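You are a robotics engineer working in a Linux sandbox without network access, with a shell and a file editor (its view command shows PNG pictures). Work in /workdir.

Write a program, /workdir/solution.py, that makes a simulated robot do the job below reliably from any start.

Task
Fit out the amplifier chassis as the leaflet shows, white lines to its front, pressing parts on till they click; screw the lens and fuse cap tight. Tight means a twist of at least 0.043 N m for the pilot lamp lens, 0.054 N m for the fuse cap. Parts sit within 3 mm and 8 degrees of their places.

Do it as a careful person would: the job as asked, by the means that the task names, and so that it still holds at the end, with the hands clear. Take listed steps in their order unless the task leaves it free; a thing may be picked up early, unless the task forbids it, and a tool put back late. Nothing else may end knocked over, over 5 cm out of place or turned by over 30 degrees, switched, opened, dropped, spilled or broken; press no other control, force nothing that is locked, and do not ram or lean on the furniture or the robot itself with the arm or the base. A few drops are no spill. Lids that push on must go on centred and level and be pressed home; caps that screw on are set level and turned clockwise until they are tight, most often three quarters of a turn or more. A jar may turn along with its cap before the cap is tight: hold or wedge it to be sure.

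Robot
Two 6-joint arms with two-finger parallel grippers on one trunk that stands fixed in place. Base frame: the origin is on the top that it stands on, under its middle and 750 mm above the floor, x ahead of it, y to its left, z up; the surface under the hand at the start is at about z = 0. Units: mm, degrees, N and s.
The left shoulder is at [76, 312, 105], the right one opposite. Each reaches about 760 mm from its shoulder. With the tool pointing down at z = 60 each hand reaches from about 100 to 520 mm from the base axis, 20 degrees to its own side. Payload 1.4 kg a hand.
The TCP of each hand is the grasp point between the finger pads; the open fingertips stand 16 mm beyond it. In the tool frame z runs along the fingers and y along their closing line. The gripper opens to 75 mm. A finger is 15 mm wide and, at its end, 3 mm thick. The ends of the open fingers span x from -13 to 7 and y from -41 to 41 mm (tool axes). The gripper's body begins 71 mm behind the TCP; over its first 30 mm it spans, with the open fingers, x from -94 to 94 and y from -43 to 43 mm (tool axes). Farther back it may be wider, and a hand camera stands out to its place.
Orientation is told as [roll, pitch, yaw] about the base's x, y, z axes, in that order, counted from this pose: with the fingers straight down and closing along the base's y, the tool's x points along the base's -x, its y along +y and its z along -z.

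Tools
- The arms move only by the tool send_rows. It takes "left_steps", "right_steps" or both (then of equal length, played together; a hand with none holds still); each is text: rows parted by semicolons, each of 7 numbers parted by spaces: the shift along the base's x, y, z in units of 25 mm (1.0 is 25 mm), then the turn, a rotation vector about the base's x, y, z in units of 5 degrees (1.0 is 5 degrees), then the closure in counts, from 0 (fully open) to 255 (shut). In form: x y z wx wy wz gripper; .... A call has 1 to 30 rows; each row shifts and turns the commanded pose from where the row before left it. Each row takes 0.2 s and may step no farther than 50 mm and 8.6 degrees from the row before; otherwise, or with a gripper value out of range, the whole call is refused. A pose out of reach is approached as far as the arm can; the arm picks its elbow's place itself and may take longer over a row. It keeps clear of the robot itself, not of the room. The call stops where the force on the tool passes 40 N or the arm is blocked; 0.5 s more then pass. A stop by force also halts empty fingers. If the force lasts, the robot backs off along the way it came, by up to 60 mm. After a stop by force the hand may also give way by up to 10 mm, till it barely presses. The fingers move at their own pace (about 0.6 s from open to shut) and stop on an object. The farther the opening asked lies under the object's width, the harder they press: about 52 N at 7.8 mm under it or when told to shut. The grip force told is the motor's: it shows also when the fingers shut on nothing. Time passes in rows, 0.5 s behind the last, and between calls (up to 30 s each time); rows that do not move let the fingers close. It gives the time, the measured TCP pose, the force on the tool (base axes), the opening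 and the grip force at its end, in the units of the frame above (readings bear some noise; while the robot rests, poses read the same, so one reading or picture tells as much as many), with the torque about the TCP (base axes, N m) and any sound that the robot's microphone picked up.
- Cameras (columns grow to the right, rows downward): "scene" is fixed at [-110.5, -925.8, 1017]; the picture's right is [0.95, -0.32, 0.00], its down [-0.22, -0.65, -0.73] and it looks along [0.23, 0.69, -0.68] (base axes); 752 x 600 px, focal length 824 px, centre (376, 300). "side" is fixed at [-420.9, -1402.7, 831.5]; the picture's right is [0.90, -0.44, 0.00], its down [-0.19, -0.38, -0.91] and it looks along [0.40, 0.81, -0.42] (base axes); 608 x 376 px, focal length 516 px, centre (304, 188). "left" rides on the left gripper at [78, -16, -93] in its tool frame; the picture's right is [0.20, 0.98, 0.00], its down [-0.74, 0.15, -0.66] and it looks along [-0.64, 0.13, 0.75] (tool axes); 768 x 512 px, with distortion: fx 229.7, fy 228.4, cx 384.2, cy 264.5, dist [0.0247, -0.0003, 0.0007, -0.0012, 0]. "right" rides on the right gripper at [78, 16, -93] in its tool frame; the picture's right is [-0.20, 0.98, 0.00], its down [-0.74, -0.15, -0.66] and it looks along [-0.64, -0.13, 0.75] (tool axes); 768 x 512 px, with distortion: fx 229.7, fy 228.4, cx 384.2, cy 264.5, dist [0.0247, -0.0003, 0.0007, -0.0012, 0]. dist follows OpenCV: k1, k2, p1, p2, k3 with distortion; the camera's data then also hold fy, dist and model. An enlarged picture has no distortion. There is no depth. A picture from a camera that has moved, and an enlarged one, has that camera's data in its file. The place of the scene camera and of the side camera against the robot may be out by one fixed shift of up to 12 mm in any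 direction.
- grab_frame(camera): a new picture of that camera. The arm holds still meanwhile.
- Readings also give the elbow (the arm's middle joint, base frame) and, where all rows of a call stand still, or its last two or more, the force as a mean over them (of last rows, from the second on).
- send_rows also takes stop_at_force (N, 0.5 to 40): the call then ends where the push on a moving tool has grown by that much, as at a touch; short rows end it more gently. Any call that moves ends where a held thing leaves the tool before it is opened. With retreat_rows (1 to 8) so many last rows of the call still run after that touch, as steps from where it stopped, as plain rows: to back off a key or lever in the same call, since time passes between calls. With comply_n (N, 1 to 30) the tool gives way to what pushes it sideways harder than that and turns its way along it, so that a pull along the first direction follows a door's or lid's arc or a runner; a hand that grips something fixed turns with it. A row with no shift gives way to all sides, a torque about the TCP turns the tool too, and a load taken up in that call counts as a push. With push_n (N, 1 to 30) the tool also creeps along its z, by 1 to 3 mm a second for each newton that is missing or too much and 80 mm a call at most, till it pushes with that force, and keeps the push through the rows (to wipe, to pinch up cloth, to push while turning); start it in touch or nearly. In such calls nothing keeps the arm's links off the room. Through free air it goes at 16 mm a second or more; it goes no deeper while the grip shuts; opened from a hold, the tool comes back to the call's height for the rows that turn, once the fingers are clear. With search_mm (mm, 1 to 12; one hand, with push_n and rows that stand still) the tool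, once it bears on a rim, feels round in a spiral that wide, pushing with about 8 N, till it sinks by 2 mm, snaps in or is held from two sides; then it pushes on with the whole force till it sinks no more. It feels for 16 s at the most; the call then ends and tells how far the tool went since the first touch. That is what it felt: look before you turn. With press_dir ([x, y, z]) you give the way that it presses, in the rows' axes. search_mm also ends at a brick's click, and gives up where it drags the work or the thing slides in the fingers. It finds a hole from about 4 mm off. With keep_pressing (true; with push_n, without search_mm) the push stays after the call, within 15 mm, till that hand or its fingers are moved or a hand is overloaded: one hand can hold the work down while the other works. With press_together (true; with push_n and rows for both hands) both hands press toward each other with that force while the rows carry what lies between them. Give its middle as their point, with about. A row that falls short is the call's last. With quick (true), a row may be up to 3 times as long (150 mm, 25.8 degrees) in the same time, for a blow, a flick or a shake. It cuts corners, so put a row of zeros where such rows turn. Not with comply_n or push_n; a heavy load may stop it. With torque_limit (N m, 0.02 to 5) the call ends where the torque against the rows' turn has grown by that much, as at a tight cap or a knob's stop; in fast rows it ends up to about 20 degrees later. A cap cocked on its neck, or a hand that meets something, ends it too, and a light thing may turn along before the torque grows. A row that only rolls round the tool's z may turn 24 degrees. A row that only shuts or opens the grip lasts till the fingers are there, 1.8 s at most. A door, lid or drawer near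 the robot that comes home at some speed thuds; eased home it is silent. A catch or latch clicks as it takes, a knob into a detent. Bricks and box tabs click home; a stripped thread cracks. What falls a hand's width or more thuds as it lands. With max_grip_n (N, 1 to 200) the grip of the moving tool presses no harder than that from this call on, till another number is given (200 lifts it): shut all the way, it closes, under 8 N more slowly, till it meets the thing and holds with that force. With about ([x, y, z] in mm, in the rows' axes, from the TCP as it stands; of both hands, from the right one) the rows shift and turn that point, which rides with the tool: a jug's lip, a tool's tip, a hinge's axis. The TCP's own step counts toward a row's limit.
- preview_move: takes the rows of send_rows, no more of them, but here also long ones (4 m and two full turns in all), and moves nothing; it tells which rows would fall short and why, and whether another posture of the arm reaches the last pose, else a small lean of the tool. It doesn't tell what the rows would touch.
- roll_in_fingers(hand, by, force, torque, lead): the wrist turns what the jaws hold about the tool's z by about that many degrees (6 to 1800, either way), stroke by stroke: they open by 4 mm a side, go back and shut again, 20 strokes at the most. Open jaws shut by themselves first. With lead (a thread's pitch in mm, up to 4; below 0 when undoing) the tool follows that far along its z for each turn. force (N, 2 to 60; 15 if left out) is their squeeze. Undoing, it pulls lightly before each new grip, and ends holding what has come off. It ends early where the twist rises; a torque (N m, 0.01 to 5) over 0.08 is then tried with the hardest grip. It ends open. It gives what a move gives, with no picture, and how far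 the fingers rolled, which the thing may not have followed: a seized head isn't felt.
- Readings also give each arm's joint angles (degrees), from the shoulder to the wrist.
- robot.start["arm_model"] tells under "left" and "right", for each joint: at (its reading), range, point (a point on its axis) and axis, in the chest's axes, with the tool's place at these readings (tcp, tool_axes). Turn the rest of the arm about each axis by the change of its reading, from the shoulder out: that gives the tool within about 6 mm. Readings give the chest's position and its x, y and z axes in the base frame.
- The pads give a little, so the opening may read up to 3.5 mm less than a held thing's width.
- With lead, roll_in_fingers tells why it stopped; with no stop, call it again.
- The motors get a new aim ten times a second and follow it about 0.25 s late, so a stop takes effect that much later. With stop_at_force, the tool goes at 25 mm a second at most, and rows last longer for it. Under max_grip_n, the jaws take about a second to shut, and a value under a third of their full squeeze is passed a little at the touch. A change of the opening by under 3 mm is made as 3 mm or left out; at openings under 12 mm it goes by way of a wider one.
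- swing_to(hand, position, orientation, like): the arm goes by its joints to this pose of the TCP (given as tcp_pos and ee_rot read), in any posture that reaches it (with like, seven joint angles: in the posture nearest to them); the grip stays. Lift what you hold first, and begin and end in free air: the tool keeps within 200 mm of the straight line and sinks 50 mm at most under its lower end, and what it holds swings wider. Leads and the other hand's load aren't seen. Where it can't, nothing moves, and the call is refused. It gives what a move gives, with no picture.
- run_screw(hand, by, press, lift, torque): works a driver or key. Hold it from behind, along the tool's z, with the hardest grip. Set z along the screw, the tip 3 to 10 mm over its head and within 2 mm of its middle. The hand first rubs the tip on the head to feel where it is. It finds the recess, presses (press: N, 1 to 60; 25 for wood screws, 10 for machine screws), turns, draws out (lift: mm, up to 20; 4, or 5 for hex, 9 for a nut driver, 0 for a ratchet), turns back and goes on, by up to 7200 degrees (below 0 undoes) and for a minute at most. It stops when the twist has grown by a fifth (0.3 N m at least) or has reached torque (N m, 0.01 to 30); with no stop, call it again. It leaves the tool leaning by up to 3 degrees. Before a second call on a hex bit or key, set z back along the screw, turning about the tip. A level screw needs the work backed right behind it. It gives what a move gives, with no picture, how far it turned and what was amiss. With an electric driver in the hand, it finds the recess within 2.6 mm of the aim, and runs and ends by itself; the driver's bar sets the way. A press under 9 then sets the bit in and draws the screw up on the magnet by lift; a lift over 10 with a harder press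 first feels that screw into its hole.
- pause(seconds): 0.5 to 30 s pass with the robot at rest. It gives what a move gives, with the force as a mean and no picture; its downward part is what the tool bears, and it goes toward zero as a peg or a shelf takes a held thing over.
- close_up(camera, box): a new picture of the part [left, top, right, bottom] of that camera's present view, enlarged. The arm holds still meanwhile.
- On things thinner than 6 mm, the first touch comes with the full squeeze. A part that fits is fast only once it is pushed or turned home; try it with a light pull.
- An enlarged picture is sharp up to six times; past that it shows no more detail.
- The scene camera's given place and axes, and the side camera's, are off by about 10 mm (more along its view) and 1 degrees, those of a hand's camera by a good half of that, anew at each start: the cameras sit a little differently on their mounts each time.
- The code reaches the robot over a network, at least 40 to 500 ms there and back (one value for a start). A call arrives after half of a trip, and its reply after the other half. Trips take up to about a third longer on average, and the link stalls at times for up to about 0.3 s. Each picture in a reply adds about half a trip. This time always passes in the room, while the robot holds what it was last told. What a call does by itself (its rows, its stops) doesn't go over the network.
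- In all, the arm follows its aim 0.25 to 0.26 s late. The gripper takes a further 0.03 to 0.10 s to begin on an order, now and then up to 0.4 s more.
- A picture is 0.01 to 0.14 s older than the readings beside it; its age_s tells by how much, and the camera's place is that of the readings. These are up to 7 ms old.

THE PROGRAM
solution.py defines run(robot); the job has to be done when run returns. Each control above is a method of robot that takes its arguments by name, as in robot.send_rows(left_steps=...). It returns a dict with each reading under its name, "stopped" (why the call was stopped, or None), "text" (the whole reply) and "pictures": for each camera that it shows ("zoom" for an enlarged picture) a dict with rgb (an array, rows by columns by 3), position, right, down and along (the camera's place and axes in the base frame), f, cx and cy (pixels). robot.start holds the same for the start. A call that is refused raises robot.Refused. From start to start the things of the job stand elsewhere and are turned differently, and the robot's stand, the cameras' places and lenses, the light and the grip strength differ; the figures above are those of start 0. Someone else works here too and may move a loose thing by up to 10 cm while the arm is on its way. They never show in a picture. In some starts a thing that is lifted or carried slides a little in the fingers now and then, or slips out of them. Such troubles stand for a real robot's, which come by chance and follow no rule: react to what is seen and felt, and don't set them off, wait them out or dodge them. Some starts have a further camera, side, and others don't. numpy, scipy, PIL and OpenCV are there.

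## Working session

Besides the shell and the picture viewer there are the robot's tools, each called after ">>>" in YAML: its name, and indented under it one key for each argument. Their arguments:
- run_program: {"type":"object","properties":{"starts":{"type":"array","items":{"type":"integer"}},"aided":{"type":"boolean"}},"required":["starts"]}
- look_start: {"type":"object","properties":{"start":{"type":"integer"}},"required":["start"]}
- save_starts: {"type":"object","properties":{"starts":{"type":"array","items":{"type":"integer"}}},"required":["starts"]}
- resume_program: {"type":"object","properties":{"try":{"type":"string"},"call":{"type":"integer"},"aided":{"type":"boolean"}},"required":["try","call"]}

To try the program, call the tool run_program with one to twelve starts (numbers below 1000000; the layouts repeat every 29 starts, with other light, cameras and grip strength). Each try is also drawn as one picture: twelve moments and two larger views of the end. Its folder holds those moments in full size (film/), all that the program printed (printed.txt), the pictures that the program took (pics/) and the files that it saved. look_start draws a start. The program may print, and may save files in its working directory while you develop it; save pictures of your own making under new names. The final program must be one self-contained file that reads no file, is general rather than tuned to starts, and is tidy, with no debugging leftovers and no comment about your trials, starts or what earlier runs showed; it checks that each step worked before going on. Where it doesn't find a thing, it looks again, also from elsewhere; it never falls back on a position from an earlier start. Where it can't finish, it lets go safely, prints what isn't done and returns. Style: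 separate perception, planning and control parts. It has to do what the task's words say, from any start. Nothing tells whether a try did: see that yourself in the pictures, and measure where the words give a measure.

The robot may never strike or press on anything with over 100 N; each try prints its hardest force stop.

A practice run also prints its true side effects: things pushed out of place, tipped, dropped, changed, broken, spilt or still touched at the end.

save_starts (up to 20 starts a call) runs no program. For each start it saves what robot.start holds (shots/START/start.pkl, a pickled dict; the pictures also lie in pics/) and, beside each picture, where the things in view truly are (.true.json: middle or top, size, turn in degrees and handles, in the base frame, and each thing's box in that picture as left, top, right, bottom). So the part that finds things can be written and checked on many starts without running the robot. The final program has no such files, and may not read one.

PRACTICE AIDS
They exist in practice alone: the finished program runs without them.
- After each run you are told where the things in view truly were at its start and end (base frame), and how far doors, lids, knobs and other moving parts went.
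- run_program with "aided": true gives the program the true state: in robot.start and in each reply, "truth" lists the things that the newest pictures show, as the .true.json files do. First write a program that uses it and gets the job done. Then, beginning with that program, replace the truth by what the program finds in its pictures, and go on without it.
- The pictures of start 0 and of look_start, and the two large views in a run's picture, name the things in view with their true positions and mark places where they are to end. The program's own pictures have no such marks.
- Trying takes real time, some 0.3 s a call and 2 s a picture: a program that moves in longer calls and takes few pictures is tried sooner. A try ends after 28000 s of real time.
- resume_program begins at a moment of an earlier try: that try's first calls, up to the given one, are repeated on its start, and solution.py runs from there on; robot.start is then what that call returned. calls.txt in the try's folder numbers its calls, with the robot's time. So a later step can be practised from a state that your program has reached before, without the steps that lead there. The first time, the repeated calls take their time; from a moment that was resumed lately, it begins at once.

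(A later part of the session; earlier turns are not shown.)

```bash
cd /workdir; cat src/g_moves.py
```

```text
# ======================================================================================
# Planning: the next move for a part. It goes to its seat if one hold suits both ends. Else it
# is stood upright where a hand can take it from above, or first laid down where that can be done.
# All costs are in the same units, of which one more move costs MOVE.
# ======================================================================================

MOVE = 12.0
ROLL = 9.0  # how far a part may roll when it is laid down
PROMISING = 10.0  # the cost up to which a nudge is better than a cramped grip
SPINS = np.arange(0, 360, 15)
TURNS = np.array([pose(rot(EZ * angle)) for angle in SPINS])
SUMS = (np.arange(len(SPINS))[:, None] + np.arange(len(SPINS))) % len(SPINS)


def grips_at(spin, lean, height, deep, aside):
    """Poses of the tool in a part's frame: it leans from the part's axis, and the axis at this
    height passes so deep beyond the TCP and so far aside from it."""
    grips = np.tile(np.eye(4), (len(spin), 1, 1))
    grips[:, :3, :3] = Rotation.from_euler("ZY", np.column_stack([spin, lean]), degrees=True).as_matrix() @ TOOL_DOWN
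    grips[:, :3, 3] = np.outer(height, EZ) + np.einsum("nij,nj->ni", grips[:, :3, :3], np.column_stack([1 + 0 * deep, aside, -deep]))
    return grips


def end_grips_at(spin, lean, height, deep, aside):
    """Like grips_at, but the fingers close along the axis, one way round or the other by the sign of lean."""
    grips = np.tile(np.eye(4), (len(spin), 1, 1))
    grips[:, :3, :3] = Rotation.from_euler("ZX", np.column_stack([spin, np.where(lean > 0, 90, -90)]), degrees=True).as_matrix()
    grips[:, :3, 3] = np.outer(height, EZ) + np.einsum("nij,nj->ni", grips[:, :3, :3], np.column_stack([1 + aside, 0 * deep, -deep]))
    return grips


def on_fingertips(lean, facing, place):
    """Poses of the tool, leaning about x and y and facing round z, with the lowest point of its closed fingertips at a place."""
    tools = np.tile(np.eye(4), (len(place), 1, 1))
    turns = Rotation.from_rotvec(lean @ [EX, EY], degrees=True) * Rotation.from_rotvec(np.outer(facing, EZ), degrees=True)
    tools[:, :3, :3] = turns.as_matrix() @ TOOL_DOWN
    tips = np.array([(x, y, 16.0) for x in (-8, 7) for y in (-3, 3)]) @ tools[:, :3, :3].transpose(0, 2, 1)
    low = np.exp(-2 * (tips[..., 2:] - tips[..., 2:].min(1, keepdims=True)))
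    tools[:, :3, 3] = place - (tips * low).sum(1) / low.sum(1)
    return tools


class Holds:
    """Ways to hold a kind of part, short of a turn round its axis.

    For each: the tool's pose in the part's frame, how far it leans from the axis, the gap, the width
    that the fingers have to pass, and a cost, which is infinite if the pads would not bear."""

    def __init__(self, kind, grips):
        heights = np.arange(0.25, kind.length, 0.5)
        x, _, z = np.einsum("nji,nhj->inh", grips[:, :3, :3], np.outer(heights, EZ) - grips[:, None, :3, 3])
        radii, nearby = (kind.girth(heights) * ((z < 16 + spare) & (x < 7 + spare) & (x > finger_edge(z) - spare)) for spare in (0, 4.0))
        touched = (radii > radii.max(1, keepdims=True) - 0.5) & (radii > 0)
        count = np.maximum(touched.sum(1), 1)
        deep = np.where(touched, z, 16).min(1)
        endwise = np.abs(grips[:, 2, 1]) > 0.7
        self.grips, self.gaps = grips, np.where(endwise, kind.length, 2 * radii.max(1))
        self.widths = np.where(endwise, kind.length, 2 * kind.radius)
        self.leans = np.round(np.degrees(np.arccos(np.clip(-grips[:, 2, 2], -1, 1))))
        self.costs = 60 / np.minimum(count, 50) + 5 * (self.gaps < 1.4 * kind.radius) + 4 * (2 * nearby.max(1) > self.gaps + 1)
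        self.costs += (self.leans > 30) * (np.abs(touched @ heights / count - kind.length / 2) / 25 + 0.15 * np.maximum(deep - 6, 0))
        self.costs[(count < 8) | (z.min(1) < -48) | (deep > 13.2) | (np.where(touched, z, -99).max(1) < 4)] = np.inf
        self.costs[endwise] = 20 / np.maximum(np.min([7 - x, x - finger_edge(z), 16 - z], 0)[endwise, 0], 0.1)


@functools.lru_cache(maxsize=None)
def usual_grips(kind):
    rows = []
    for lean in [0] + [sign * lean for lean in (12, 25, 40, 50, 57, 66, 78, 90, 105, 120, 135) for sign in (1, -1)]:
        step = 7.0 if kind.length > 35 else 3.0 if abs(lean) > 30 else 1.5
        rows += [(0, lean, height, deep, 0) for height in np.arange(kind.length - 2, 2, -step) for deep in (11, 6.5)[:1 + (abs(lean) > 30)]]
    grips = grips_at(*np.array(rows).T)
    return grips[np.isfinite(Holds(kind, grips).costs)]


def way_back(kind, grip):
    """How far the tool has to draw back from a grip for its fingertips to be well off the part."""
    if angle_between(grip[:3, 2], -EZ) > 30:
        return 38.0
    return kind.length - grip[2, 3] + 16 + 8


class Move:
    """An arm takes a part with the tool at grip, in the part's frame, and brings it to the pose place.

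    With a stroke, the closed fingertips only nudge the part, by going through these shifts."""

    def __init__(self, cost, arm=None, part=None, grip=None, gap=0.0, opening=0.0, place=None, stroke=None):
        self.cost, self.arm, self.part, self.grip, self.stroke = cost, arm, part, grip, stroke
        self.gap, self.opening, self.place, self.seated = gap, opening, place, False

    def tool_at_end(self, held):
        """The tool's pose that brings the part to its place, if the part has the pose held in the tool frame."""
        R = self.place[:3, :3]
        if not (self.seated and self.part.kind.line):
            comes = (self.place @ self.grip @ held)[:3, :3]
            R = align(comes[:, 2], R[:, 2]) @ comes
        return pose(R, self.place[:3, 3]) @ inv(held)


def cheapest(moves):
    return min(moves, key=lambda move: move.cost, default=Move(np.inf))


class Planner:
    """Plans for one part and its seat. rooms holds what each arm has to keep clear of.

    whim spreads the costs at random, so that a move that has failed need not be chosen again."""

    def __init__(self, rooms, ground, part, seat, whim, spare=12.0):
        self.rooms, self.ground, self.part, self.seat, self.kind = rooms, ground, part, seat, part.kind
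        self.spare, self.whim = spare, whim
        self.holds, self.takes = Holds(part.kind, usual_grips(part.kind)), {}
        straight = np.flatnonzero(self.holds.leans <= (0 if seat.lead else 12 if seat.pressed else 25 if part.tilt < 30 else 66))
        self.fits = {arm: self._fits(arm, straight) for arm in rooms}
        self.least_fit = min(fit.min(initial=3 * MOVE) for _, fit in self.fits.values())

    def room_for_hand(self, arm, tools, width):
        """For poses of the open hand: how far the joints keep from their limits, and the hand from the room."""
        joints, room = arm.model.rough_joints(tools), self.rooms[arm]
        margin = arm.kinematics.margin(joints)
        groups = hand_groups(round(width + self.spare * (width > 0)), round(width - 1), arm.kinematics.sign_of_side)
        clear = np.full(margin.shape, -99.0)
        clear[margin > 0] = room.least_distance(tools[margin > 0], groups, 6.0)
        T, points = tools[clear > -3], arm.kinematics.wrist_points(joints[clear > -3])
        wrist = room.distances((points @ T[:, :3, :3].transpose(0, 2, 1) + T[:, None, :3, 3]).reshape(-1, 3)).min(1).reshape(-1, 4)
        clear[clear > -3] = np.minimum(clear[clear > -3], wrist.min(1) - LINK_RADIUS - 6)
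        return margin, clear

    @staticmethod
    def _strain_of(arm, tools, margin, clear):
        stretch = np.maximum(np.linalg.norm(tools[:, :2, 3] - arm.foot[:2], axis=1) - 380, 0)
        ease = 0.25 * np.maximum(13 - margin, 0) + (stretch / 60) ** 2 + np.maximum(stretch - 160, 0) / 5
        return 3 / (np.abs(clear) + 0.7) - 0.45 + ease + np.arccos(np.clip(-tools[:, 2, 2], -1, 1))

    def _strain(self, arm, tools, width, among):
        """The cost of having the open hand at each of these poses; infinite where it cannot be."""
        tools, strain = tools[among], np.full(among.shape, np.inf)
        margin, clear = self.room_for_hand(arm, tools, width)
        strain[among] = np.where((margin > 5) & (clear > 0.7), self._strain_of(arm, tools, margin, clear), np.inf)
        return strain

    def _table(self, arm, T, chosen, rise=25.0):
        """The costs of the chosen holds (rows) at each turn (columns) on the part at a pose.

        The hand also has to rise from there and to draw back along its fingers."""
        tools, width = T @ TURNS @ self.holds.grips[chosen, None], self.holds.widths[chosen].max(initial=0)
        back, raised = tools.copy(), tools.copy()
        back[..., 3] -= tools[..., 2] * np.array([way_back(self.kind, grip) for grip in self.holds.grips[chosen]])[:, None, None]
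        raised[..., 2, 3] += rise
        margin = np.minimum(*[arm.kinematics.margin(arm.model.rough_joints(poses)) for poses in (back, raised)])
        table = self._strain(arm, tools, width, margin > 4) + 0.2 * np.maximum(9 - margin, 0)
        return table + 0.3 * self._strain(arm, back, width, np.isfinite(table)) + self.whim * RANDOM.random(table.shape)

    def _fits(self, arm, chosen):
        """The holds with which an arm can seat the part, and their costs."""
        seat = self.seat
        table = self._table(arm, seat.pose(seat.home), chosen, seat.clear + 7 - seat.home)
        table += (self.holds.costs + self.holds.leans / 8)[chosen, None]
        if seat.lead:
            beside = [[np.roll(np.isfinite(table), way * step, 1) for step in range(1, 17)] for way in (1, -1)]
            sweep = 15 * np.cumprod(beside, 1).sum((0, 1))
            table += np.where(sweep < 60, np.inf, 1200 / np.maximum(sweep, 1) - 5)
        elif self.kind.pins[0] and self.kind.line:
            table += 1.5 * (np.abs(wrap(SPINS - 180)) > 50)
        best = np.argsort(table.min(1))[:10]
        best = best[np.isfinite(table[best].min(1))]
        return chosen[best], table[best]

    def _misgivings(self, arm, tools):
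        """The cost of poses that are like those in which an arm has failed to get the part."""
        costs = np.zeros(tools.shape[:-2])
        for T in [T for name, T in self.part.failures if name == arm.name]:
            apart = np.linalg.norm(tools[..., :3, 3] - T[:3, 3], axis=-1) / 30
            turned_away = np.linalg.norm(tools[..., :3, :3] - T[:3, :3], axis=(-2, -1))
            costs += 5 * np.exp(-apart ** 2 - turned_away ** 2)
        return costs

    def _takes(self, arm):
        """The costs of all holds on the part where it is."""
        if arm not in self.takes:
            table = self._table(arm, self.part.T, np.arange(len(self.holds.costs))) + self.holds.costs[:, None]
            self.takes[arm] = table + self._misgivings(arm, self.part.T @ TURNS @ self.holds.grips[:, None])
        return self.takes[arm]

    def take_only_by(self, offers):
        """Lets the part be taken by these (arm, grip, cost) alone."""
        first = len(self.holds.grips)
        self.holds = Holds(self.kind, np.array([*self.holds.grips] + [grip for _, grip, _ in offers]))
        self.takes = {arm: np.full((len(self.holds.grips), len(SPINS)), np.inf) for arm in self.rooms}
        for row, (arm, _, cost) in enumerate(offers, first):
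            self.takes[arm][row, 0] = cost
        return self

    def reach_in(self, endwise):
        """For a part that none of the usual holds can get at: seeks the clearest grips between and beside them,
        or those from end to end."""
        length = self.kind.length
        grips_for, width, heights = (end_grips_at, length, [length / 2] * 2) if endwise else (grips_at, 2 * self.kind.radius, (2, length - 2))
        low, high = vec(-180, -135, heights[0], 8, -4), vec(180, 135, heights[1], 13, 4)
        offers = []
        for arm in self.rooms if width + self.spare <= OPEN else ():
            guesses = RANDOM.uniform(low, high, (1500 if endwise else 12000, 5))
            for step in range(7):
                grips = grips_for(*guesses.T)
                tools = self.part.T @ grips
                margin, clear = self.room_for_hand(arm, tools, width)
                back = np.minimum(*self.room_for_hand(arm, tools @ pose(p=-30 * EZ), width)) if step else margin
                costs = -3 * np.minimum(np.minimum(clear, margin - 6), back - 3) + self._misgivings(arm, tools)
                costs += Holds(self.kind, grips).costs if step else 0
                best = np.argsort(costs)[:40 if step else 150]
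                found = [(arm, grips[i], costs[i] + 18) for i in best[:6] if clear[i] > -0.5 and min(margin[i], back[i]) > 0]
                spread = RANDOM.normal(size=(500, 5)) * (8, 8, 4, 1.5, 1.5) * 0.7 ** step
                guesses = np.concatenate([guesses[best], np.clip(guesses[RANDOM.choice(best, 500)] + spread, low, high)])
            offers += found
        return self.take_only_by(offers)

    def _move(self, arm, chosen, table, T, future):
        """The best move to the pose T, or to a turn of it, with the future costs of each turn."""
        if not len(chosen):
            return Move(np.inf)
        total = self._takes(arm)[chosen, :, None] + table[:, SUMS] + future
        row, spin, turn = np.unravel_index(total.argmin(), total.shape)
        hold = chosen[row]
        return Move(total.min(), arm, self.part, TURNS[spin] @ self.holds.grips[hold], self.holds.gaps[hold],
                    self.holds.widths[hold] + self.spare, T @ TURNS[turn])

    def _best_takes(self, arm, count):
        """The cheapest holds on the part where it is, of as many different leans as may be."""
        costs, leans = self._takes(arm).min(1), self.holds.leans
        rank = costs + 0.5 * np.sum((leans == leans[:, None]) & (costs < costs[:, None]), 1)
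        best = np.argsort(rank)[:count]
        return best[np.isfinite(costs[best])]

    def to_seat(self):
        if self.part.line_hidden:
            return Move(np.inf)
        turns = np.where(SPINS == 0, 0.0, np.inf if self.kind.line else 0.0)
        move = cheapest(self._move(arm, *self.fits[arm], self.seat.pose(self.seat.home), turns) for arm in self.rooms)
        move.seated = True
        return move

    def _onward(self, spot):
        """For the part upright at a spot, at each turn: the cost of getting it to its seat from there."""
        costs = np.full(len(SPINS), self.least_fit + 2 * MOVE + norm(spot - self.seat.place) / 25)
        for arm, (chosen, fit) in self.fits.items():
            if len(chosen):
                table = self._table(arm, pose(p=spot), chosen)
                costs = np.minimum(costs, (fit[:, :, None] + table[:, SUMS]).min((0, 1)))
        if not self.kind.line:
            return np.full(len(SPINS), MOVE + costs.min())
        return MOVE + ndimage.gaussian_filter1d(costs, 1 if self.part.line_seen else 2.5, mode="wrap")

    def _spots(self, arm, size, count, along=0 * EX):
        """Free, flat places of this radius in an arm's reach, drawn out both ways along a vector.

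        The best come first, each with a cost."""
        spots = np.stack(np.meshgrid(np.arange(-170, 131, 15.0), np.arange(-500, 521, 15.0), [0.0]), -1).reshape(-1, 3)
        spots[:, 2] = self.ground.under(spots)
        ends = [0 * along, along, -along] if along.any() else [along]
        around = self.ground.under(spots[:, None] + np.array([end + (size + 4) * level(a) for end in ends for a in range(0, 360, 30)]))
        spots = spots[np.all(around == spots[:, 2:], 1) & np.isin(spots[:, 2], (0, MAT_TOP, CHASSIS_TOP))]
        out = np.linalg.norm(spots - arm.foot, axis=1)
        spots = spots[(out > 150) & (out < 480)]
        room = self.rooms[arm]
        beside = np.array([s.T[2, 3] + s.half[2] for s in room.solids]) > spots[:, 2:] + 1
        free = np.min([np.where(beside, room.distances(spots + end + 12 * EZ), np.inf).min(1) for end in ends], 0) - size
        costs = 0.05 * np.maximum(35 - free, 0) + 1.2 * (spots[:, 2] == 0) + 4 * (spots[:, 2] == CHASSIS_TOP)
        costs += np.linalg.norm(spots - self.part.middle, axis=1) / 250 + np.linalg.norm(spots - self.seat.place, axis=1) / 400
        picked = []
        for i in np.argsort(costs)[free[np.argsort(costs)] > 9]:
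            if len(picked) < count and all(norm(spots[i] - spot) > 40 for spot, _ in picked):
                picked.append((spots[i], costs[i]))
        return picked

    def upright(self):
        best = Move(np.inf)
        for arm in self.rooms:
            chosen = self._best_takes(arm, 28)
            least = self._takes(arm).min() + MOVE + self.least_fit
            for spot, cost in self._spots(arm, self.kind.radius, 50) if len(chosen) else []:
                if np.isfinite(best.cost) and cost + least > best.cost - 0.8:
                    break
                table = self._table(arm, pose(p=spot), chosen)
                if np.isfinite(table).any():
                    best = cheapest([best, self._move(arm, chosen, table, pose(p=spot), self._onward(spot) + cost)])
        return best

    def _raisings(self, arm):
        """The holds with which an arm can best stand the part up, and the costs of that."""
        holds = self.holds
        leaning = np.flatnonzero((holds.leans >= 50) & (holds.leans <= 57))
        leaning = leaning[np.argsort(holds.costs[leaning])][:24]
        costs = [self._table(arm, pose(p=spot), leaning).min(1) + cost for spot, cost in self._spots(arm, self.kind.radius, 20)]
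        costs = np.min(costs, 0, initial=2 * MOVE) + holds.costs[leaning]
        best = np.argsort(costs)[:8]
        return leaning[best], costs[best]

    def laid_down(self):
        """The best move that leaves the part lying in a new way, so that an arm can stand it up even if it rolls."""
        kind, best = self.kind, Move(np.inf)
        raisings = {arm: self._raisings(arm) for arm in self.rooms}
        for arm, angle in itertools.product(self.rooms, range(0, 360, 30)):
            chosen, along = self._best_takes(arm, 12), level(angle) * (kind.length - kind.radius) / 2
            for spot, cost in self._spots(arm, kind.radius + ROLL / 2, 12, along) if len(chosen) else []:
                axis = unit(level(angle) - kind.droop * EZ)
                T = placed(kind, spot - self.ground.gap(kind, spot[None], axis[None])[0] * EZ, axis, EZ).T
                if any(pose_gap(T, was)[0] < 30 and angle_between(along, was[:3, 2]) < 25 for was in self.part.history + [self.part.T]):
                    continue
                move = self._move(arm, chosen, self._table(arm, T, chosen), T, 2.5 * MOVE + cost)
                if move.cost < best.cost - 2:
                    rolled = [shifted(T, aside * level(angle + 90)) for aside in (-ROLL, ROLL)]
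                    move.cost += min([2 * MOVE] + [max((self._table(raiser, at, holds).min(1) + costs).min() for at in rolled)
                                                   for raiser, (holds, costs) in raisings.items()])
                    best = cheapest([best, move])
        return best

    def _room_to_grip(self, T):
        """How well the open hand keeps clear in the clearest few of the usual holds on the part at a pose."""
        tools = T @ TURNS @ self.holds.grips[:, None]
        found = [self.room_for_hand(arm, tools, 2 * self.kind.radius) for arm in self.rooms]
        return np.sort([np.minimum(margin - 8, clear) for margin, clear in found], None)[-12:].mean()

    def _way_to_room(self, way):
        """How far the lying part had best go along a way, and a cost, which is under zero if a hand can get at it there."""
        part, room = self.part, next(iter(self.rooms.values()))
        beside = np.array([s.T[2, 3] + s.half[2] for s in room.solids]) > part.middle[2] - self.kind.radius / 2
        balls, shifts, options = part.balls(), (0, 5, 10, 17, 25, 35, 46), [(np.inf, 0)]
        gaps = [(room.distances(balls[:, :3] + far * way)[:, beside] - balls[:, 3:]).min(0) for far in shifts]
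        for far, gap in zip(shifts[1:], gaps[1:]):
            if np.any(gap < np.minimum(gaps[0], 0) - 1.5) or options[-1][0] < -9:
                break
            fall = max(self.ground.gap(self.kind, part.middle[None] + far * way, part.axis[None])[0], 0)
            again = any(norm(part.middle + far * way - start) < 6 for start, _ in part.nudges)
            options.append((far / 8 + 15 * again - 5 * min(self._room_to_grip(shifted(part.T, far * way - fall * EZ)), 3.5), far))
        return min(options)

    def _strokes(self, way, far):
        """Strokes along a way, over the lying part or from behind it.

        For each: where it starts, how far it bears down, how far it is to go in touch with the part,
        how much of that the part follows, and a cost."""
        part, length = self.part, self.kind.length
        lengthwise, low = abs(way @ part.axis) > 0.7, -0.4 * self.kind.radius * EZ
        if lengthwise:
            yield part.middle - (length / 2 + 10) * way + low, 0.0, far + 2, 1.0, 2.0
        for share in (0.08, 0.3, 0.55, 0.8, 0.9):
            at, radius, aside = part.at(share * length), float(self.kind.girth(share * length)), abs(share - 0.55)
            if radius > 0.7 * self.kind.radius and lengthwise:
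                yield at + radius * EZ, 4.5, far + 8, 0.75, 5 + 12 * aside
            elif radius > 0.7 * self.kind.radius:
                yield at + radius * EZ, 4.5, min(2 * far, 1.2 * radius + 4) + 8, 0.4, 12 * aside
            if not lengthwise:
                yield at - (radius + 10) * way + low, 0.0, far + 2, 1 - aside, 3 + 12 * aside

    def _try_strokes(self, arm, tools, reaches, way, bear):
        """For strokes from these poses: their strain, by how much they lack room, and how far they go in touch."""
        def ahead(far):
            poses = tools.copy()
            poses[:, :3, 3] += np.outer(far, way)
            return poses

        body, fingers = Room(self.part.solids()), hand_groups(0, 0, arm.kinematics.sign_of_side)
        stations = (tools @ pose(p=-38 * EZ), tools, ahead(reaches / 2), ahead(reaches))
        margin, clear = np.min([self.room_for_hand(arm, poses, 0) for poses in stations], 0)
        apart = body.least_distance(tools, fingers, 25.0)
        strain, spare = self._strain_of(arm, tools, margin, np.maximum(clear, 1.5)), np.minimum(margin - 5, clear + 0.5)
        if bear:
            return strain, np.maximum(-np.minimum(spare, apart + 5), 0), reaches
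        sunk = -body.least_distance(ahead(apart + 5), fingers, 25.0)
        lack = np.maximum(-np.min([spare, apart - 1.5, sunk - 3.3], 0), 0)
        return strain + 0.1 * np.maximum(7 - apart, 0), lack, reaches - apart - 5 + sunk

    def _nudge(self, arm, way, start, bear, wanted, follows):
        """The best way for an arm to make a stroke, or as much of it as there is room for.

        A guess holds the tool's lean and heading, where the stroke starts and how far along the way it ends."""
        scatter = vec(12, 12, 20, *[4 * (bear == 0)] * 3, wanted / 2)
        guesses = RANDOM.uniform(vec(-50, -50, -180, *start, 0), vec(50, 50, 180, *start, 12), (1000, 7))
        for step in range(25):
            tools, offsets = on_fingertips(guesses[:, :2], guesses[:, 2], guesses[:, 3:6]), guesses[:, 3:6] - start
            reaches = guesses[:, 6] - offsets @ way
            strain, lack, touch = self._try_strokes(arm, tools, reaches, way, bear)
            costs = 1.5 * strain + 20 * np.abs(1 - touch / wanted) + 0.02 * np.sum(np.cross(offsets, way) ** 2, 1)
            costs += self._misgivings(arm, tools) + self.whim * RANDOM.random(len(tools))
            best = np.argsort(costs + (3 + 4 * lack) * lack + 2 * np.clip(8 - touch, 0, None))[:30]
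            found = [i for i in best if lack[i] < 0.3 and follows * touch[i] > 4]
            if lack.min() > max(8 - step, 1) or found and costs[found[0]] < 3 + step / 2:
                break
            jolts = RANDOM.normal(size=(400, 7)) * scatter * RANDOM.uniform(0.05, 1, (400, 1)) * (RANDOM.random((400, 7)) < 0.6)
            guesses = np.concatenate([guesses[best], guesses[RANDOM.choice(best, 400)] + jolts])
        if not found:
            return Move(np.inf)
        i, down, end = found[0], -bear * EZ, (reaches[found[0]] + 3) * way
        stroke = [3 * EZ, down, down, down, end + down, end + down, end + 10 * EZ] if bear else [0 * EZ, end, end, end, 0 * EZ]
        return Move(costs[i], arm, self.part, inv(self.part.T) @ tools[i], place=shifted(self.part.T, follows * touch[i] * way), stroke=stroke)

    def _frees(self, move):
        """Whether a hand can at least just get at the part where a move leaves it."""
        planner = Planner(self.rooms, self.ground, Part(self.kind, move.place), self.seat, 0.0).reach_in(False)
        return any(np.isfinite(table).any() for table in planner.takes.values())

    def _nudges(self, limit):
        """For each way that a lying part may go, the best stroke of the closed fingertips, if it costs less than a limit."""
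        part = self.part
        for angle in (90, -90, 0, 180) if part.tilt > 70 and len(part.nudges) < 7 else ():
            way, best = level(heading(part.axis) + angle), Move(limit)
            future, far = self._way_to_room(way)
            future += sum(6 + 8 * (way @ blocked > 0.8) for blocked in part.blocked_ways)
            for (*stroke, cost), arm in itertools.product(sorted(self._strokes(way, far), key=lambda s: s[-1]), self.rooms):
                if future + cost + 3 < best.cost:
                    move = self._nudge(arm, way, *stroke)
                    move.cost += future + cost
                    best = cheapest([best, move])
            if best.arm:
                yield best

    def nudged_free(self):
        """The best nudge toward where a hand can well get at the part."""
        return cheapest(self._nudges(PROMISING))

    def nudged_anyhow(self):
        """The best nudge that is left, if may be to where a hand can just get at the part."""
        moves = list(self._nudges(np.inf))
        return cheapest([move for move in moves if self._frees(move)] or moves)


def next_move(planners, steps=(Planner.to_seat, Planner.upright, Planner.laid_down)):
    """The best move of the first sort that any of these planners finds."""
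    for step in steps:
        move = cheapest(step(planner) for planner in planners)
        if np.isfinite(move.cost):
            return move
    return None
```

```bash
cd /workdir; cat src/e_find.py; cat src/a2_bench.py
```

```text
# ======================================================================================
# Perception: finding the parts, their exact poses and their white lines
# ======================================================================================


CONVINCING = 0.31  # the likeness that tells a part from whatever else is on the bench
CERTAIN = 0.55  # the likeness that needs no second look
EXPECTED = 0.24  # the likeness that is enough at the one place where a part belongs


class Ground:
    """The height of what a part can rest on, all over the bench."""

    CORNER, SIZE = vec(-260, -640), (520, 1280)

    def __init__(self):
        x, y = np.meshgrid(*[corner + 0.5 + np.arange(size) for corner, size in zip(self.CORNER, self.SIZE)], indexing="ij")
        self.map = np.zeros(self.SIZE, np.float32)
        for solid in floors() + fixtures():
            dx, dy = np.abs(x - solid.T[0, 3]), np.abs(y - solid.T[1, 3])
            over = np.hypot(dx, dy) < solid.half[0] if solid.round else (dx < solid.half[0]) & (dy < solid.half[1])
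            self.map[over] = np.maximum(self.map[over], solid.T[2, 3] + solid.half[2])
        self.furniture = Room(furniture())
        for holes, radius in ((BIG_HOLES, 12.5), (SMALL_HOLES, 8.5), ([FUSE_STAND], 6.0)):
            for hole in holes:
                self.map[np.hypot(x - hole[0], y - hole[1]) < radius] = MAT_TOP

    def under(self, points):
        cells = np.clip(points[..., :2] - self.CORNER, 0, np.subtract(self.SIZE, 1)).astype(int)
        return self.map[cells[..., 0], cells[..., 1]]

    def gap(self, kind, middles, axes):
        """How far each pose of a part hangs over the ground; below zero it is sunk in."""
        down = unit(axes * axes[:, 2:] - EZ + 1e-4 * EX)
        points = hull_of(kind) @ np.stack([down, np.cross(axes, down), axes], 1) + middles[:, None]
        return (points[..., 2] - self.under(points)).min(1)


@functools.lru_cache(maxsize=None)
def hull_of(kind):
    """Points on a part's surface, counted from its middle."""
    rings = [(h, r) for h, r, _ in kind.outline if r > 0.55 * kind.radius or h == 0]
    if kind.glass:
        rings += [(h, kind.glass[2]) for h in np.linspace(*kind.glass[:2], 5)]
    rings += [((h0 + h1) / 2 + d, r0) for (h0, r0, _), (h1, r1, _) in zip(kind.outline, kind.outline[1:]) if h1 - h0 > 40 for d in (-15, 0, 15)]
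    return np.array([r * level(a) + (h - kind.length / 2) * EZ for h, r in rings for a in (0, 60, -60, 180)])


def support_for(kind, middles, axes, scans, sharpness):
    """How much the pictures speak for each pose, per picture that shows it."""
    total, shown, _ = np.sum([scan.evidence(kind, middles, axes, sharpness) for scan in scans], 0)
    return total / (shown + 0.4)


def shading(part, scan):
    """How much the brightness varies across a lying part; zero if that is not in sight."""
    side = unit(cross(part.axis, scan.view.eye - part.middle))
    along, across = np.linspace(-0.35, 0.35, 9) * part.kind.length, np.linspace(-0.72, 0.72, 11) * part.kind.radius
    white, seen = scan.whiteness(part.middle + along[:, None, None] * part.axis + across[:, None] * side)
    rows = white[seen.min(1) > 0]
    return np.ptp(np.median(rows, 0)) if len(rows) > 1 else 0.0


def likeness(part, scans):
    """How much the pictures speak for a part, per millimetre of its edges; over CONVINCING it is there.

    A lying shield differs from a strip of paper or of bare table mainly by its shading."""
    total, _, length = np.sum([scan.evidence(part.kind, part.middle[None], part.axis[None], 1) for scan in scans], 0)
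    flat = part.kind is SHIELD and part.tilt > 60 and 0 < max(shading(part, scan) for scan in scans) < 0.2
    return float(total[0] / (length[0] + 25)) - 0.35 * flat


def echo(part, scans):
    """The likeness that a lying part also has one length farther on, as it has along any plain strip."""
    shifts = [way * part.kind.length * part.axis for way in (1, -1) if part.tilt > 70]
    return max([0.0] + [likeness(Part(part.kind, shifted(part.T, shift)), scans) for shift in shifts])


def refine(part, scans, ground, shift, lean, sharpnesses, draws=120):
    """A resting part, moved by about this shift and lean (toward its x and y) to where it fits the pictures best."""
    kind, middle, R, lean = part.kind, part.middle, part.T[:3, :3], np.radians(lean) * np.ones(2)
    for sharpness in sharpnesses:
        def poses(changes):
            return middle + changes[:, :3], unit(R[:, 2] + changes[:, 3:] @ R[:, :2].T)

        def score(changes):
            middles, axes = poses(changes)
            gap = ground.gap(kind, middles, axes)
            return support_for(kind, middles, axes, scans, sharpness) - 0.25 * kind.length * np.log(1 + (gap / 2) ** 2)

        change, fit = best_guess(score, np.diag(vec(shift, shift, shift / 2, *lean)), 2 * draws, 4, draws)
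        (middle,), (axis,) = poses(change[None])
        R, shift, lean = frame_on_axis(axis, R[:, 0]), shift * 0.4, lean * 0.4
    return placed(kind, middle, axis, R[:, 0], fit)


def settled(part, scans, ground, shift, lean, sharpnesses, draws=120):
    """Like refine, but a part is taken to stand upright or to lie flat unless the pictures clearly deny it."""
    kind = part.kind
    free = refine(part, scans, ground, shift, lean, sharpnesses, draws)
    if abs(free.tilt - 90 - 57 * kind.droop) < 12:
        true = placed(kind, free.middle, level(heading(free.axis)) - kind.droop * EZ, EZ)
        true = refine(true, scans, ground, shift / 2, (0, lean / 2), sharpnesses, draws // 2)
    elif abs(free.tilt - 90) > 65:
        axis = np.sign(free.axis[2]) * EZ
        true = placed(kind, free.middle + 0.3 * kind.length * axis[2] * (free.axis - axis), axis, free.T[:3, 0])
        true = refine(true, scans, ground, max(shift / 2, angle_between(axis, free.axis) / 8), 0, sharpnesses, draws // 2)
        if not kind.pins[0]:
            return true
    else:
        return free
    true.score *= 1.15
    return max(free, true, key=lambda p: p.score)


def rough_poses(kind, spots, ground):
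    """Every way that a part may stand, lean or lie over these spots, as middles and axes."""
    axes = [EZ] + [level(a) for a in range(0, 360, 20 if kind.length > 30 else 30)]
    axes += [unit(level(a) + steep * EZ) for steep in (1, 2.6) for a in range(0, 360, 45) if kind.pins[0]]
    axes = np.repeat(axes, len(spots), 0)
    middles = np.resize(spots, axes.shape)
    feet = middles - axes * kind.length * 0.4
    level_with = np.where(axes[:, 2] > 0.1, ground.under(feet), np.minimum(ground.under(middles), (ground.under(feet) + ground.under(2 * middles - feet)) / 2 + 5))
    middles[:, 2] = level_with + np.abs(axes[:, 2]) * kind.length / 2 + np.hypot(axes[:, 0], axes[:, 1]) * kind.radius * (1 - 0.6 * axes[:, 2])
    return middles, axes


def square(middle, half):
    return middle[0] - half, middle[0] + half, middle[1] - half, middle[1] + half


def candidates(kind, count, areas, scans, ground):
    """The most likely poses of a kind of part at so many places within areas, fitted to the pictures."""
    spots = np.array([(x, y, 10.0) for x0, x1, y0, y1 in areas for x in np.arange(x0, x1, 4.5) for y in np.arange(y0, y1, 4.5)])
    spots[:, 2] += ground.under(spots)
    spots = spots[ground.furniture.distances(spots).min(1) > 0]
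    worth = np.array([scan.worth(spots) for scan in scans]) if len(spots) else np.zeros((len(scans), 0))
    middles, axes = [], []
    for i, scan in enumerate(scans):
        own = spots[(worth.argmax(0) == i) & (worth[i] > 0)]
        if len(own):
            m, a = rough_poses(kind, own, ground)
            score = np.concatenate([scan.evidence(kind, m[k:k + 1500], a[k:k + 1500], 0)[0] for k in range(0, len(m), 1500)])
            best = np.argsort(-score)[:len(score) // 40 + 20]
            middles.append(m[best])
            axes.append(a[best])
    if not middles:
        return []
    middles, axes = np.concatenate(middles), np.concatenate(axes)
    score = support_for(kind, middles, axes, scans, 0)
    found = []
    for _ in range(count):
        if score.max() < 5:
            break
        near = np.linalg.norm(middles - middles[score.argmax()], axis=1) < 9 + 0.25 * kind.length
        local, tried = score * near, []
        while len(tried) < 4 and local.max() > 0.45 * score.max():
            k = local.argmax()
            tried.append(refine(placed(kind, middles[k], axes[k]), scans, ground, 3.5, 10 * (axes[k, 2] < 1), [0], 40))
            local[axes @ axes[k] > 0.75] = 0
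        found += [settled(part, scans, ground, 1.6, 5, [1], 60) for part in sorted(tried, key=lambda p: -p.score)[:2]]
        score[near] = 0
    return found


def overlap(a, b):
    """How deep two parts are sunk into each other."""
    balls = a.balls()
    return float((balls[:, 3] - Room(b.solids()).distances(balls[:, :3]).min(1)).max())


def find_parts(wanted, areas, scans, ground, known=()):
    """Up to the wanted number of each kind of part within areas, other than the known ones.

    The most convincing is taken first, and what it hides no longer speaks for any other."""
    options = [part for kind, count in wanted.items() if count for part in candidates(kind, count + 3, areas, scans, ground)]
    found, wanted = [], dict(wanted)
    while True:
        options = [part for part in options if wanted[part.kind]
                   and ground.furniture.distances(part.middle[None]).min() > 0.4 * part.kind.radius
                   and all(overlap(part, other) < 5 for other in found[-1:] or known)]
        merits = [likeness(part, scans) for part in options]
        merits = [part.score * min(merit - echo(part, scans), 0.8) if merit > CONVINCING else 0 for part, merit in zip(options, merits)]
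        if max(merits, default=0) < 8:
            return found and found + find_parts(wanted, areas, scans, ground, [*known, *found])
        part = settled(options[np.argmax(merits)], scans, ground, 1.2, 3, (1, 2), 80)
        part.likeness = likeness(part, scans)
        find_line(part, scans)
        found.append(part)
        wanted[part.kind] -= 1
        for scan in scans:
            scan.cover(part.balls())


def find_in_place(part, scans):
    """Whether the pictures show an upright part just where it is thought to be; looks for its white line there."""
    def score(shifts):
        return support_for(part.kind, part.middle + shifts, np.tile(EZ, (len(shifts), 1)), scans, 1)

    seen = Part(part.kind, shifted(part.T, best_guess(score, np.diag(vec(1.2, 1.2, 0.6)), 150, 3, 60)[0]))
    find_line(seen, scans)
    if seen.line_seen:
        part.T[:3, :3], part.line_seen = seen.T[:3, :3], True
    return likeness(seen, scans) > EXPECTED


def is_in_stand(part):
    return part.kind is FUSE and not part.history and len(part.failures) < 3 and norm((part.middle - FUSE_STAND)[:2]) < 1


def right_way_round(found, known, scan, ground):
    """Of a pose and its reverse, the one that a picture speaks for. From the side a standing part's ends
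    do not show, so it stays the way round that it was known to be."""
    reverse = settled(placed(found.kind, found.middle, -found.axis), [scan], ground, 1.2, 2, (1,), 50)
    if abs(found.axis[2]) > 0.85 and unit(scan.view.eye - found.middle)[2] < 0.45:
        return reverse if reverse.axis @ known.axis > 0.7 else found
    return reverse if reverse.score > found.score + (16 if found.tilt < 30 else 4) else found


def find_again(part, scan, ground, others):
    """Brings a resting part's pose up to date from a close picture; False if it is not there."""
    kind = part.kind
    if is_in_stand(part) and find_in_place(part, [scan]):
        return True
    options = [settled(part, [scan], ground, 2.5, 4, (0, 1), 80)]
    if likeness(options[0], [scan]) < 0.6:
        options += candidates(kind, 1, [square(part.middle, 27.1)], [scan], ground)
    best = max(options, key=lambda option: option.score)
    if not kind.pins[0]:
        best = right_way_round(best, part, scan, ground)
    enough = CONVINCING if norm(best.middle - part.middle) < 8 else CERTAIN
    merit = likeness(best, [scan])
    if merit < enough or any(overlap(best, other) > 7 for other in others):
        return False
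    part.likeness = max(part.likeness, merit)
    best = settled(best, [scan], ground, 0.8, 2, (2,), 80)
    part.line_seen &= norm(best.middle - part.middle) < 4
    part.T = pose(frame_on_axis(best.axis, part.T[:3, 0]), best.T[:3, 3])
    find_line(part, [scan])
    return True


def find_in_hand(part, tool, scan):
    """Brings a held part's pose up to date from a picture; gives whether it has clearly slid."""
    kind, R = part.kind, tool[:3, :3]
    to_middle = (part.middle - apply(tool, 6 * EZ)) @ part.axis
    pivot, leans = part.middle - to_middle * part.axis, np.array([cross(R[:, 1], part.axis), R[:, 1]])

    def fit(spread, sharpnesses):
        def poses(changes):
            axes = unit(part.axis + np.radians(changes[:, 3:]) @ leans)
            return pivot + changes[:, :3] @ R.T + to_middle * axes, axes

        def score(changes):
            return scan.evidence(kind, *poses(changes), sharpness)[0] - 2 * np.sum((changes / spread) ** 2, 1)

        start = np.zeros(5)
        for step, sharpness in enumerate(sharpnesses):
            start = start + best_guess(lambda c: score(start + c), np.diag(spread) * 0.5 ** step, 300, 4, 100)[0]
        (middle,), (axis,) = poses(start[None])
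        return placed(kind, middle, axis, part.T[:3, 0], float(score(start[None])[0]))

    swing = 1.0 if kind.length > 35 else 0.1  # a picture does not tell how a short part leans
    near = vec(1.2, 1.8, 0.9, 1.6 * swing, 0.6 * swing)
    kept = max(fit(near, (1, 2)), fit(near, (2, 2)), key=lambda option: option.score)
    moved = fit(vec(5, 1.8, 7, 3.5 * swing, 0.6 * swing), (0, 1, 2))
    slid = (moved.score - kept.score) * max(likeness(moved, [scan]), 0) > 0.33 * max(kept.score, 40)
    before, cannot_turn = part.T, part.line_seen and kind.pins[0] and not slid
    part.T = (moved if slid else kept).T
    find_line(part, [scan])
    if cannot_turn and part.line_seen and 5 < angle_between(before[:3, 0], part.T[:3, 0]) < 20:  # misled by a finger's edge
        part.T = before
    return slid


def line_evidence(part, scan, angles, shifts):
    """For the white line at each angle round a part (rows) and shifted aside (columns):
    how strongly it shows there, and how well that place is seen. Near the part's outline it counts as unseen."""
    (h0, r0), (h1, r1), inner, outer, contrast = part.kind.line
    out = np.array([part.T[:3, :3] @ level(a) for a in angles])[:, None, None, None]
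    aside, on_side = np.cross(part.axis, out), h0 != h1
    heights, radii = (np.linspace(a, b, 7)[:, None, None] for a, b in ((h0, h1), (r0, r1)))
    across = vec(-outer, -inner, inner, outer)[:, None] + shifts[:, None, None, None] * (not on_side)
    points = part.T[:3, 3] + heights * part.axis + (radii - on_side * across ** 2 / (2 * r1)) * out + across * aside
    white, seen = scan.whiteness(points)
    toward = unit(scan.view.eye - points)
    facing = np.sum(toward * (unit(out + across / r1 * aside) if on_side else part.axis), -1)
    if on_side:
        seen = seen * np.clip((np.sum(toward * out, -1) / np.sqrt(1.001 - (toward @ part.axis) ** 2) - 0.42) * 8, 0, 1)
    sight = (seen * np.clip((facing - 0.12) * 4, 0, 1)).min(-1) * min(1.0, contrast) ** 0.5
    ridge = 2 * np.tanh(np.maximum((white[..., 1:3].mean(-1) - white[..., ::3].max(-1)) / contrast, -0.3) / 2)
    return np.mean(ridge * sight, -1), sight.mean(-1)


def bar_turn(part, scans, shift):
    """For a white bar on a part's top, about along its x and shifted aside: the turn that best fits its long edges."""
    (height, near), (_, far), *_ = part.kind.line
    turns, along, across = np.arange(-10, 10.1, 0.5), np.linspace(-3, 3, 19)[:, None, None], np.arange(-1.8, 1.85, 0.1)[:, None]
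    points = np.array([vec((near + far) / 2, shift, height) + along * level(turn) + across * level(turn + 90) for turn in turns])
    sharpness = np.zeros(len(turns))
    for scan in scans:
        white, seen = scan.whiteness(apply(part.T, points.reshape(-1, 3)).reshape(points.shape))
        sharpness += np.sum(np.mean(np.diff(white) * seen.min((0, 2))[:, None], 1) ** 2, 1)
    return turns[np.argmax(ndimage.gaussian_filter1d(sharpness, 2) - 1e-9 * turns ** 2)]


def find_line(part, scans):
    """Turns a part's x to its white line if the pictures show it, else to the side that they show least."""
    if not part.kind.line:
        return
    angles, shifts = np.arange(0, 360, 1.5), np.linspace(-2.2, 2.2, 23)
    total, weight = np.sum([line_evidence(part, scan, angles, shifts) for scan in scans], 0)
    strength = ndimage.gaussian_filter1d(total / (weight + 0.15), 1.5, axis=0, mode="wrap") - 0.025 * shifts ** 2
    sight = weight[:, weight.shape[1] // 2]
    if strength.max() > 0.36:
        row, column = np.unravel_index(strength.argmax(), strength.shape)
        part.T, part.line_seen = part.T @ pose(rot(EZ * angles[row])), True
        if not part.kind.pins[0]:
            part.T = part.T @ pose(rot(EZ * bar_turn(part, scans, shifts[column])))
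    elif sight[0] > 0.5 or not part.line_seen:
        likely = ndimage.gaussian_filter1d(np.exp(-6 * sight) * (2 + np.cos(np.radians(angles))), 20, mode="wrap")
        part.T, part.line_seen = part.T @ pose(rot(EZ * angles[likely.argmax()])), False


# ======================================================================================
# The workplace. All places are in the bench frame: its origin is on the table under the
# middle of the chassis, x points to the chassis's back, y to its left and z up. Where the
# bench stands against the robot is found anew at each start.
# ======================================================================================

MAT_TOP, CHASSIS_TOP = 9.0, 59.0
MAT = (-125.0, 92.0, -456.0, 456.0)
CHASSIS = (-85.0, 85.0, -200.0, 200.0)
STRIP = (-83.4, -37.6, -197.0, 197.0)
BIG_RACK, BIG_RACK_TOP = (52.0, 92.0, 228.0, 449.0), 24.6
SMALL_RACK, SMALL_RACK_TOP = (-4.8, 27.2, 232.0, 372.0), 21.2
BIG_HOLES = [vec(72.1, 251.0 + 58.0 * i, BIG_RACK_TOP) for i in range(4)]
SMALL_HOLES = [vec(11.2, 252.0 + 50.0 * i, SMALL_RACK_TOP) for i in range(3)]
FUSE_STAND = vec(-42.0, 247.0, 21.0)
OCTAL_SOCKETS = [vec(51, 140, 73), vec(51, 78, 73), vec(51, 16, 73), vec(-5, -4, 73)]
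NOVAL_SOCKETS = [vec(-3, 165, 67.2), vec(-3, 113, 67.2), vec(-3, 61, 67.2)]
SHAFTS = [vec(-59, 165 - 48 * i, 72) for i in range(5)]
PILOT_STUD = vec(-59, -95, 68)
FUSE_HOLDER = vec(-59, -160, 79)
LEAFLET_GUESS = vec(150, 20, 0)
LEAFLET_PICTURES = [[(-57.5, 22), (-57.5, 80), (-194.5, 80), (-194.5, 22)], [(87.5, 46), (71, 80), (-38, 57), (-22, 19)],
                    [(196.5, 40), (183.5, 67), (105.5, 50), (116.5, 22)]]


class Solid:
    """A box or, if round, a cylinder along its z; T is the pose of its middle."""

    def __init__(self, T, half, round=False, material="other"):
        self.T, self.half, self.round, self.material = T, vec(*half), round, material


def block(outline, top, bottom=-50.0, material="other"):
    x0, x1, y0, y1 = outline
    middle = ((x0 + x1) / 2, (y0 + y1) / 2, (top + bottom) / 2)
    return Solid(pose(p=middle), ((x1 - x0) / 2, (y1 - y0) / 2, (top - bottom) / 2), False, material)


def rod(a, b, radius):
    return Solid(pose(frame_on_axis(b - a), (a + b) / 2), (radius, radius, norm(b - a) / 2), True)


def post(top, radius):
    return rod(top * (1, 1, 0), top, radius)


def floors():
    """The table, and the board with the mat on it."""
    return [block((-900, 900, -1200, 1200), 0.0, material="table"), block(MAT, MAT_TOP, material="mat"),
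            block(np.add(MAT, (-3, 3, -3, 3)), MAT_TOP - 1.5, material="wood")]


def fixtures():
    solids = [block(CHASSIS, CHASSIS_TOP, material="steel"), block(STRIP, CHASSIS_TOP + 0.3, material="strip"),
              block(BIG_RACK, BIG_RACK_TOP, material="wood"), block(SMALL_RACK, SMALL_RACK_TOP, material="wood"),
              block(FUSE_STAND[[0, 0, 1, 1]] + (-12, 12, -12, 12), FUSE_STAND[2], material="wood"),
              block((14, 72, -100, -40), 110.0), block((5, 80, -192, -110), 128.0),
              post(PILOT_STUD, 6.0), post(FUSE_HOLDER, 6.7)]
    solids += [post(p, 16.3) for p in OCTAL_SOCKETS] + [post(p, 10.6) for p in NOVAL_SOCKETS]
    return solids + [post(p, 3.2) for p in SHAFTS]


def fixture_balls():
    """Balls (x, y, z, radius) that cover the round fixtures, which could be taken for parts."""
    posts = [solid for solid in fixtures() if solid.round]
    return np.array([(*s.T[:2, 3], z, s.half[0] + 1) for s in posts for z in np.linspace(CHASSIS_TOP + 3, 2 * s.half[2], 3)])


def leaflet_pose(x, y, turn):
    """The leaflet leans back behind the chassis; its origin is the middle of its lower edge."""
    return pose(rot(EZ * turn) @ rot(EY * 20), (x, y, 0))


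def leaflet_solid(T=None):
    """The room that the leaflet takes up at a pose or, as long as that is not known, anywhere that it may stand."""
    if T is None:
        return Solid(leaflet_pose(105, 20, 0) @ pose(p=(70, 0, 150)), (70, 240, 170))
    return Solid(T @ pose(p=(30, 0, 150)), (37, 217, 167))


def furniture():
    return [block((188, 330, 374, 491), 90.0), block((141, 190, 395, 475), 39.5, 35.5),  # label printer, its tray
            block((205, 330, 268, 348), 120.0),  # stapler
            block((56, 122, 529, 720), 28.0), block((118, 330, 529, 720), 52.0), block((66, 106, 540, 720), 33.0),  # scale
            block((-74, 40, 544, 700), 80.0),  # carton
            block((100, 215, -402, -227), 42.0), block((215, 330, -402, -227), 70.0),  # calculator
            block((126.5, 330, -700, -455.5), 42.5),  # desk tray
            block((330, 500, -900, 900), 900.0)]  # wall


class Room:
    """A set of solids that tells distances and lines of sight."""

    def __init__(self, solids):
        self.solids = list(solids)
        self.into = np.array([inv(s.T) for s in self.solids])
        self.R = self.into[:, :3, :3].transpose(2, 1, 0).reshape(3, -1)
        self.p = self.into[:, :3, 3].T
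        self.half = np.array([s.half for s in self.solids]).T
        self.round = np.array([s.round for s in self.solids])

    def _local(self, points):
        return (points @ self.R).reshape(len(points), *self.p.shape) + self.p

    @staticmethod
    def _distance(local, half, round):
        """Signed distances of points, given in their solids' own axes along the second dimension."""
        c = np.abs(local)
        x = np.where(round, np.hypot(c[:, 0], c[:, 1]), c[:, 0]) - half[0]
        y = np.where(round, x, c[:, 1] - half[1])
        z = c[:, 2] - half[2]
        outside = np.maximum(x, 0) ** 2 + np.maximum(y, 0) ** 2 * ~round + np.maximum(z, 0) ** 2
        return np.sqrt(outside) + np.minimum(np.maximum(np.maximum(x, y), z), 0)

    def distances(self, points):
        """The signed distance of each point (rows) from each solid (columns)."""
        return self._distance(self._local(points), self.half, self.round)

    def least_distance(self, poses, groups, enough):
        """For each pose of a body made of groups of balls, its distance from the room, if less than enough."""
        middles = groups[..., :3].mean(1)
        sizes = (np.linalg.norm(groups[..., :3] - middles[:, None], axis=-1) + groups[..., 3]).max(1)
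        least = np.full(len(poses), float(enough))
        for first in range(0, len(poses), 200):
            T = poses[first:first + 200]
            rough = self.distances((middles @ T[:, :3, :3].transpose(0, 2, 1) + T[:, None, :3, 3]).reshape(-1, 3))
            n, group, solid = np.nonzero(rough.reshape(len(T), len(groups), -1) < sizes[:, None] + enough)
            into = self.into[solid] @ T[n]
            local = into[:, :3, :3] @ groups[group, :, :3].transpose(0, 2, 1) + into[:, :3, 3:]
            fine = self._distance(local, self.half[:, solid, None], self.round[solid, None]) - groups[group, :, 3]
            np.minimum.at(least, first + n, fine.min(1))
        return least

    def _entries(self, starts, ways, shrink):
        """Where along each way (rows) it enters each solid (columns), taken as a box; infinite if it does not."""
        a = self._local(starts).astype(np.float32)
        d = (ways @ self.R).reshape(len(ways), 3, -1).astype(np.float32) + 1e-9
        half = np.maximum(self.half - shrink, 0.1).astype(np.float32)
        half[:2] *= np.where(self.round, 0.9, 1.0)
        t0, t1 = (-half - a) / d, (half - a) / d
        enter, leave = np.minimum(t0, t1).max(1), np.maximum(t0, t1).min(1)
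        return np.where((enter < leave) & (leave > 0), enter, np.inf)

    def hides(self, eye, points):
        """Whether a solid stands between the eye and each point."""
        return self._entries(points, eye - points, 1.0).min(1) < 1

    def cast(self, start, ways):
        """Which solid each ray from a point meets first, and how far along its way."""
        entries = np.concatenate([self._entries(start[None], ways[i:i + 2000], 0.0) for i in range(0, len(ways), 2000)])
        return entries.argmin(1), entries.min(1)
```

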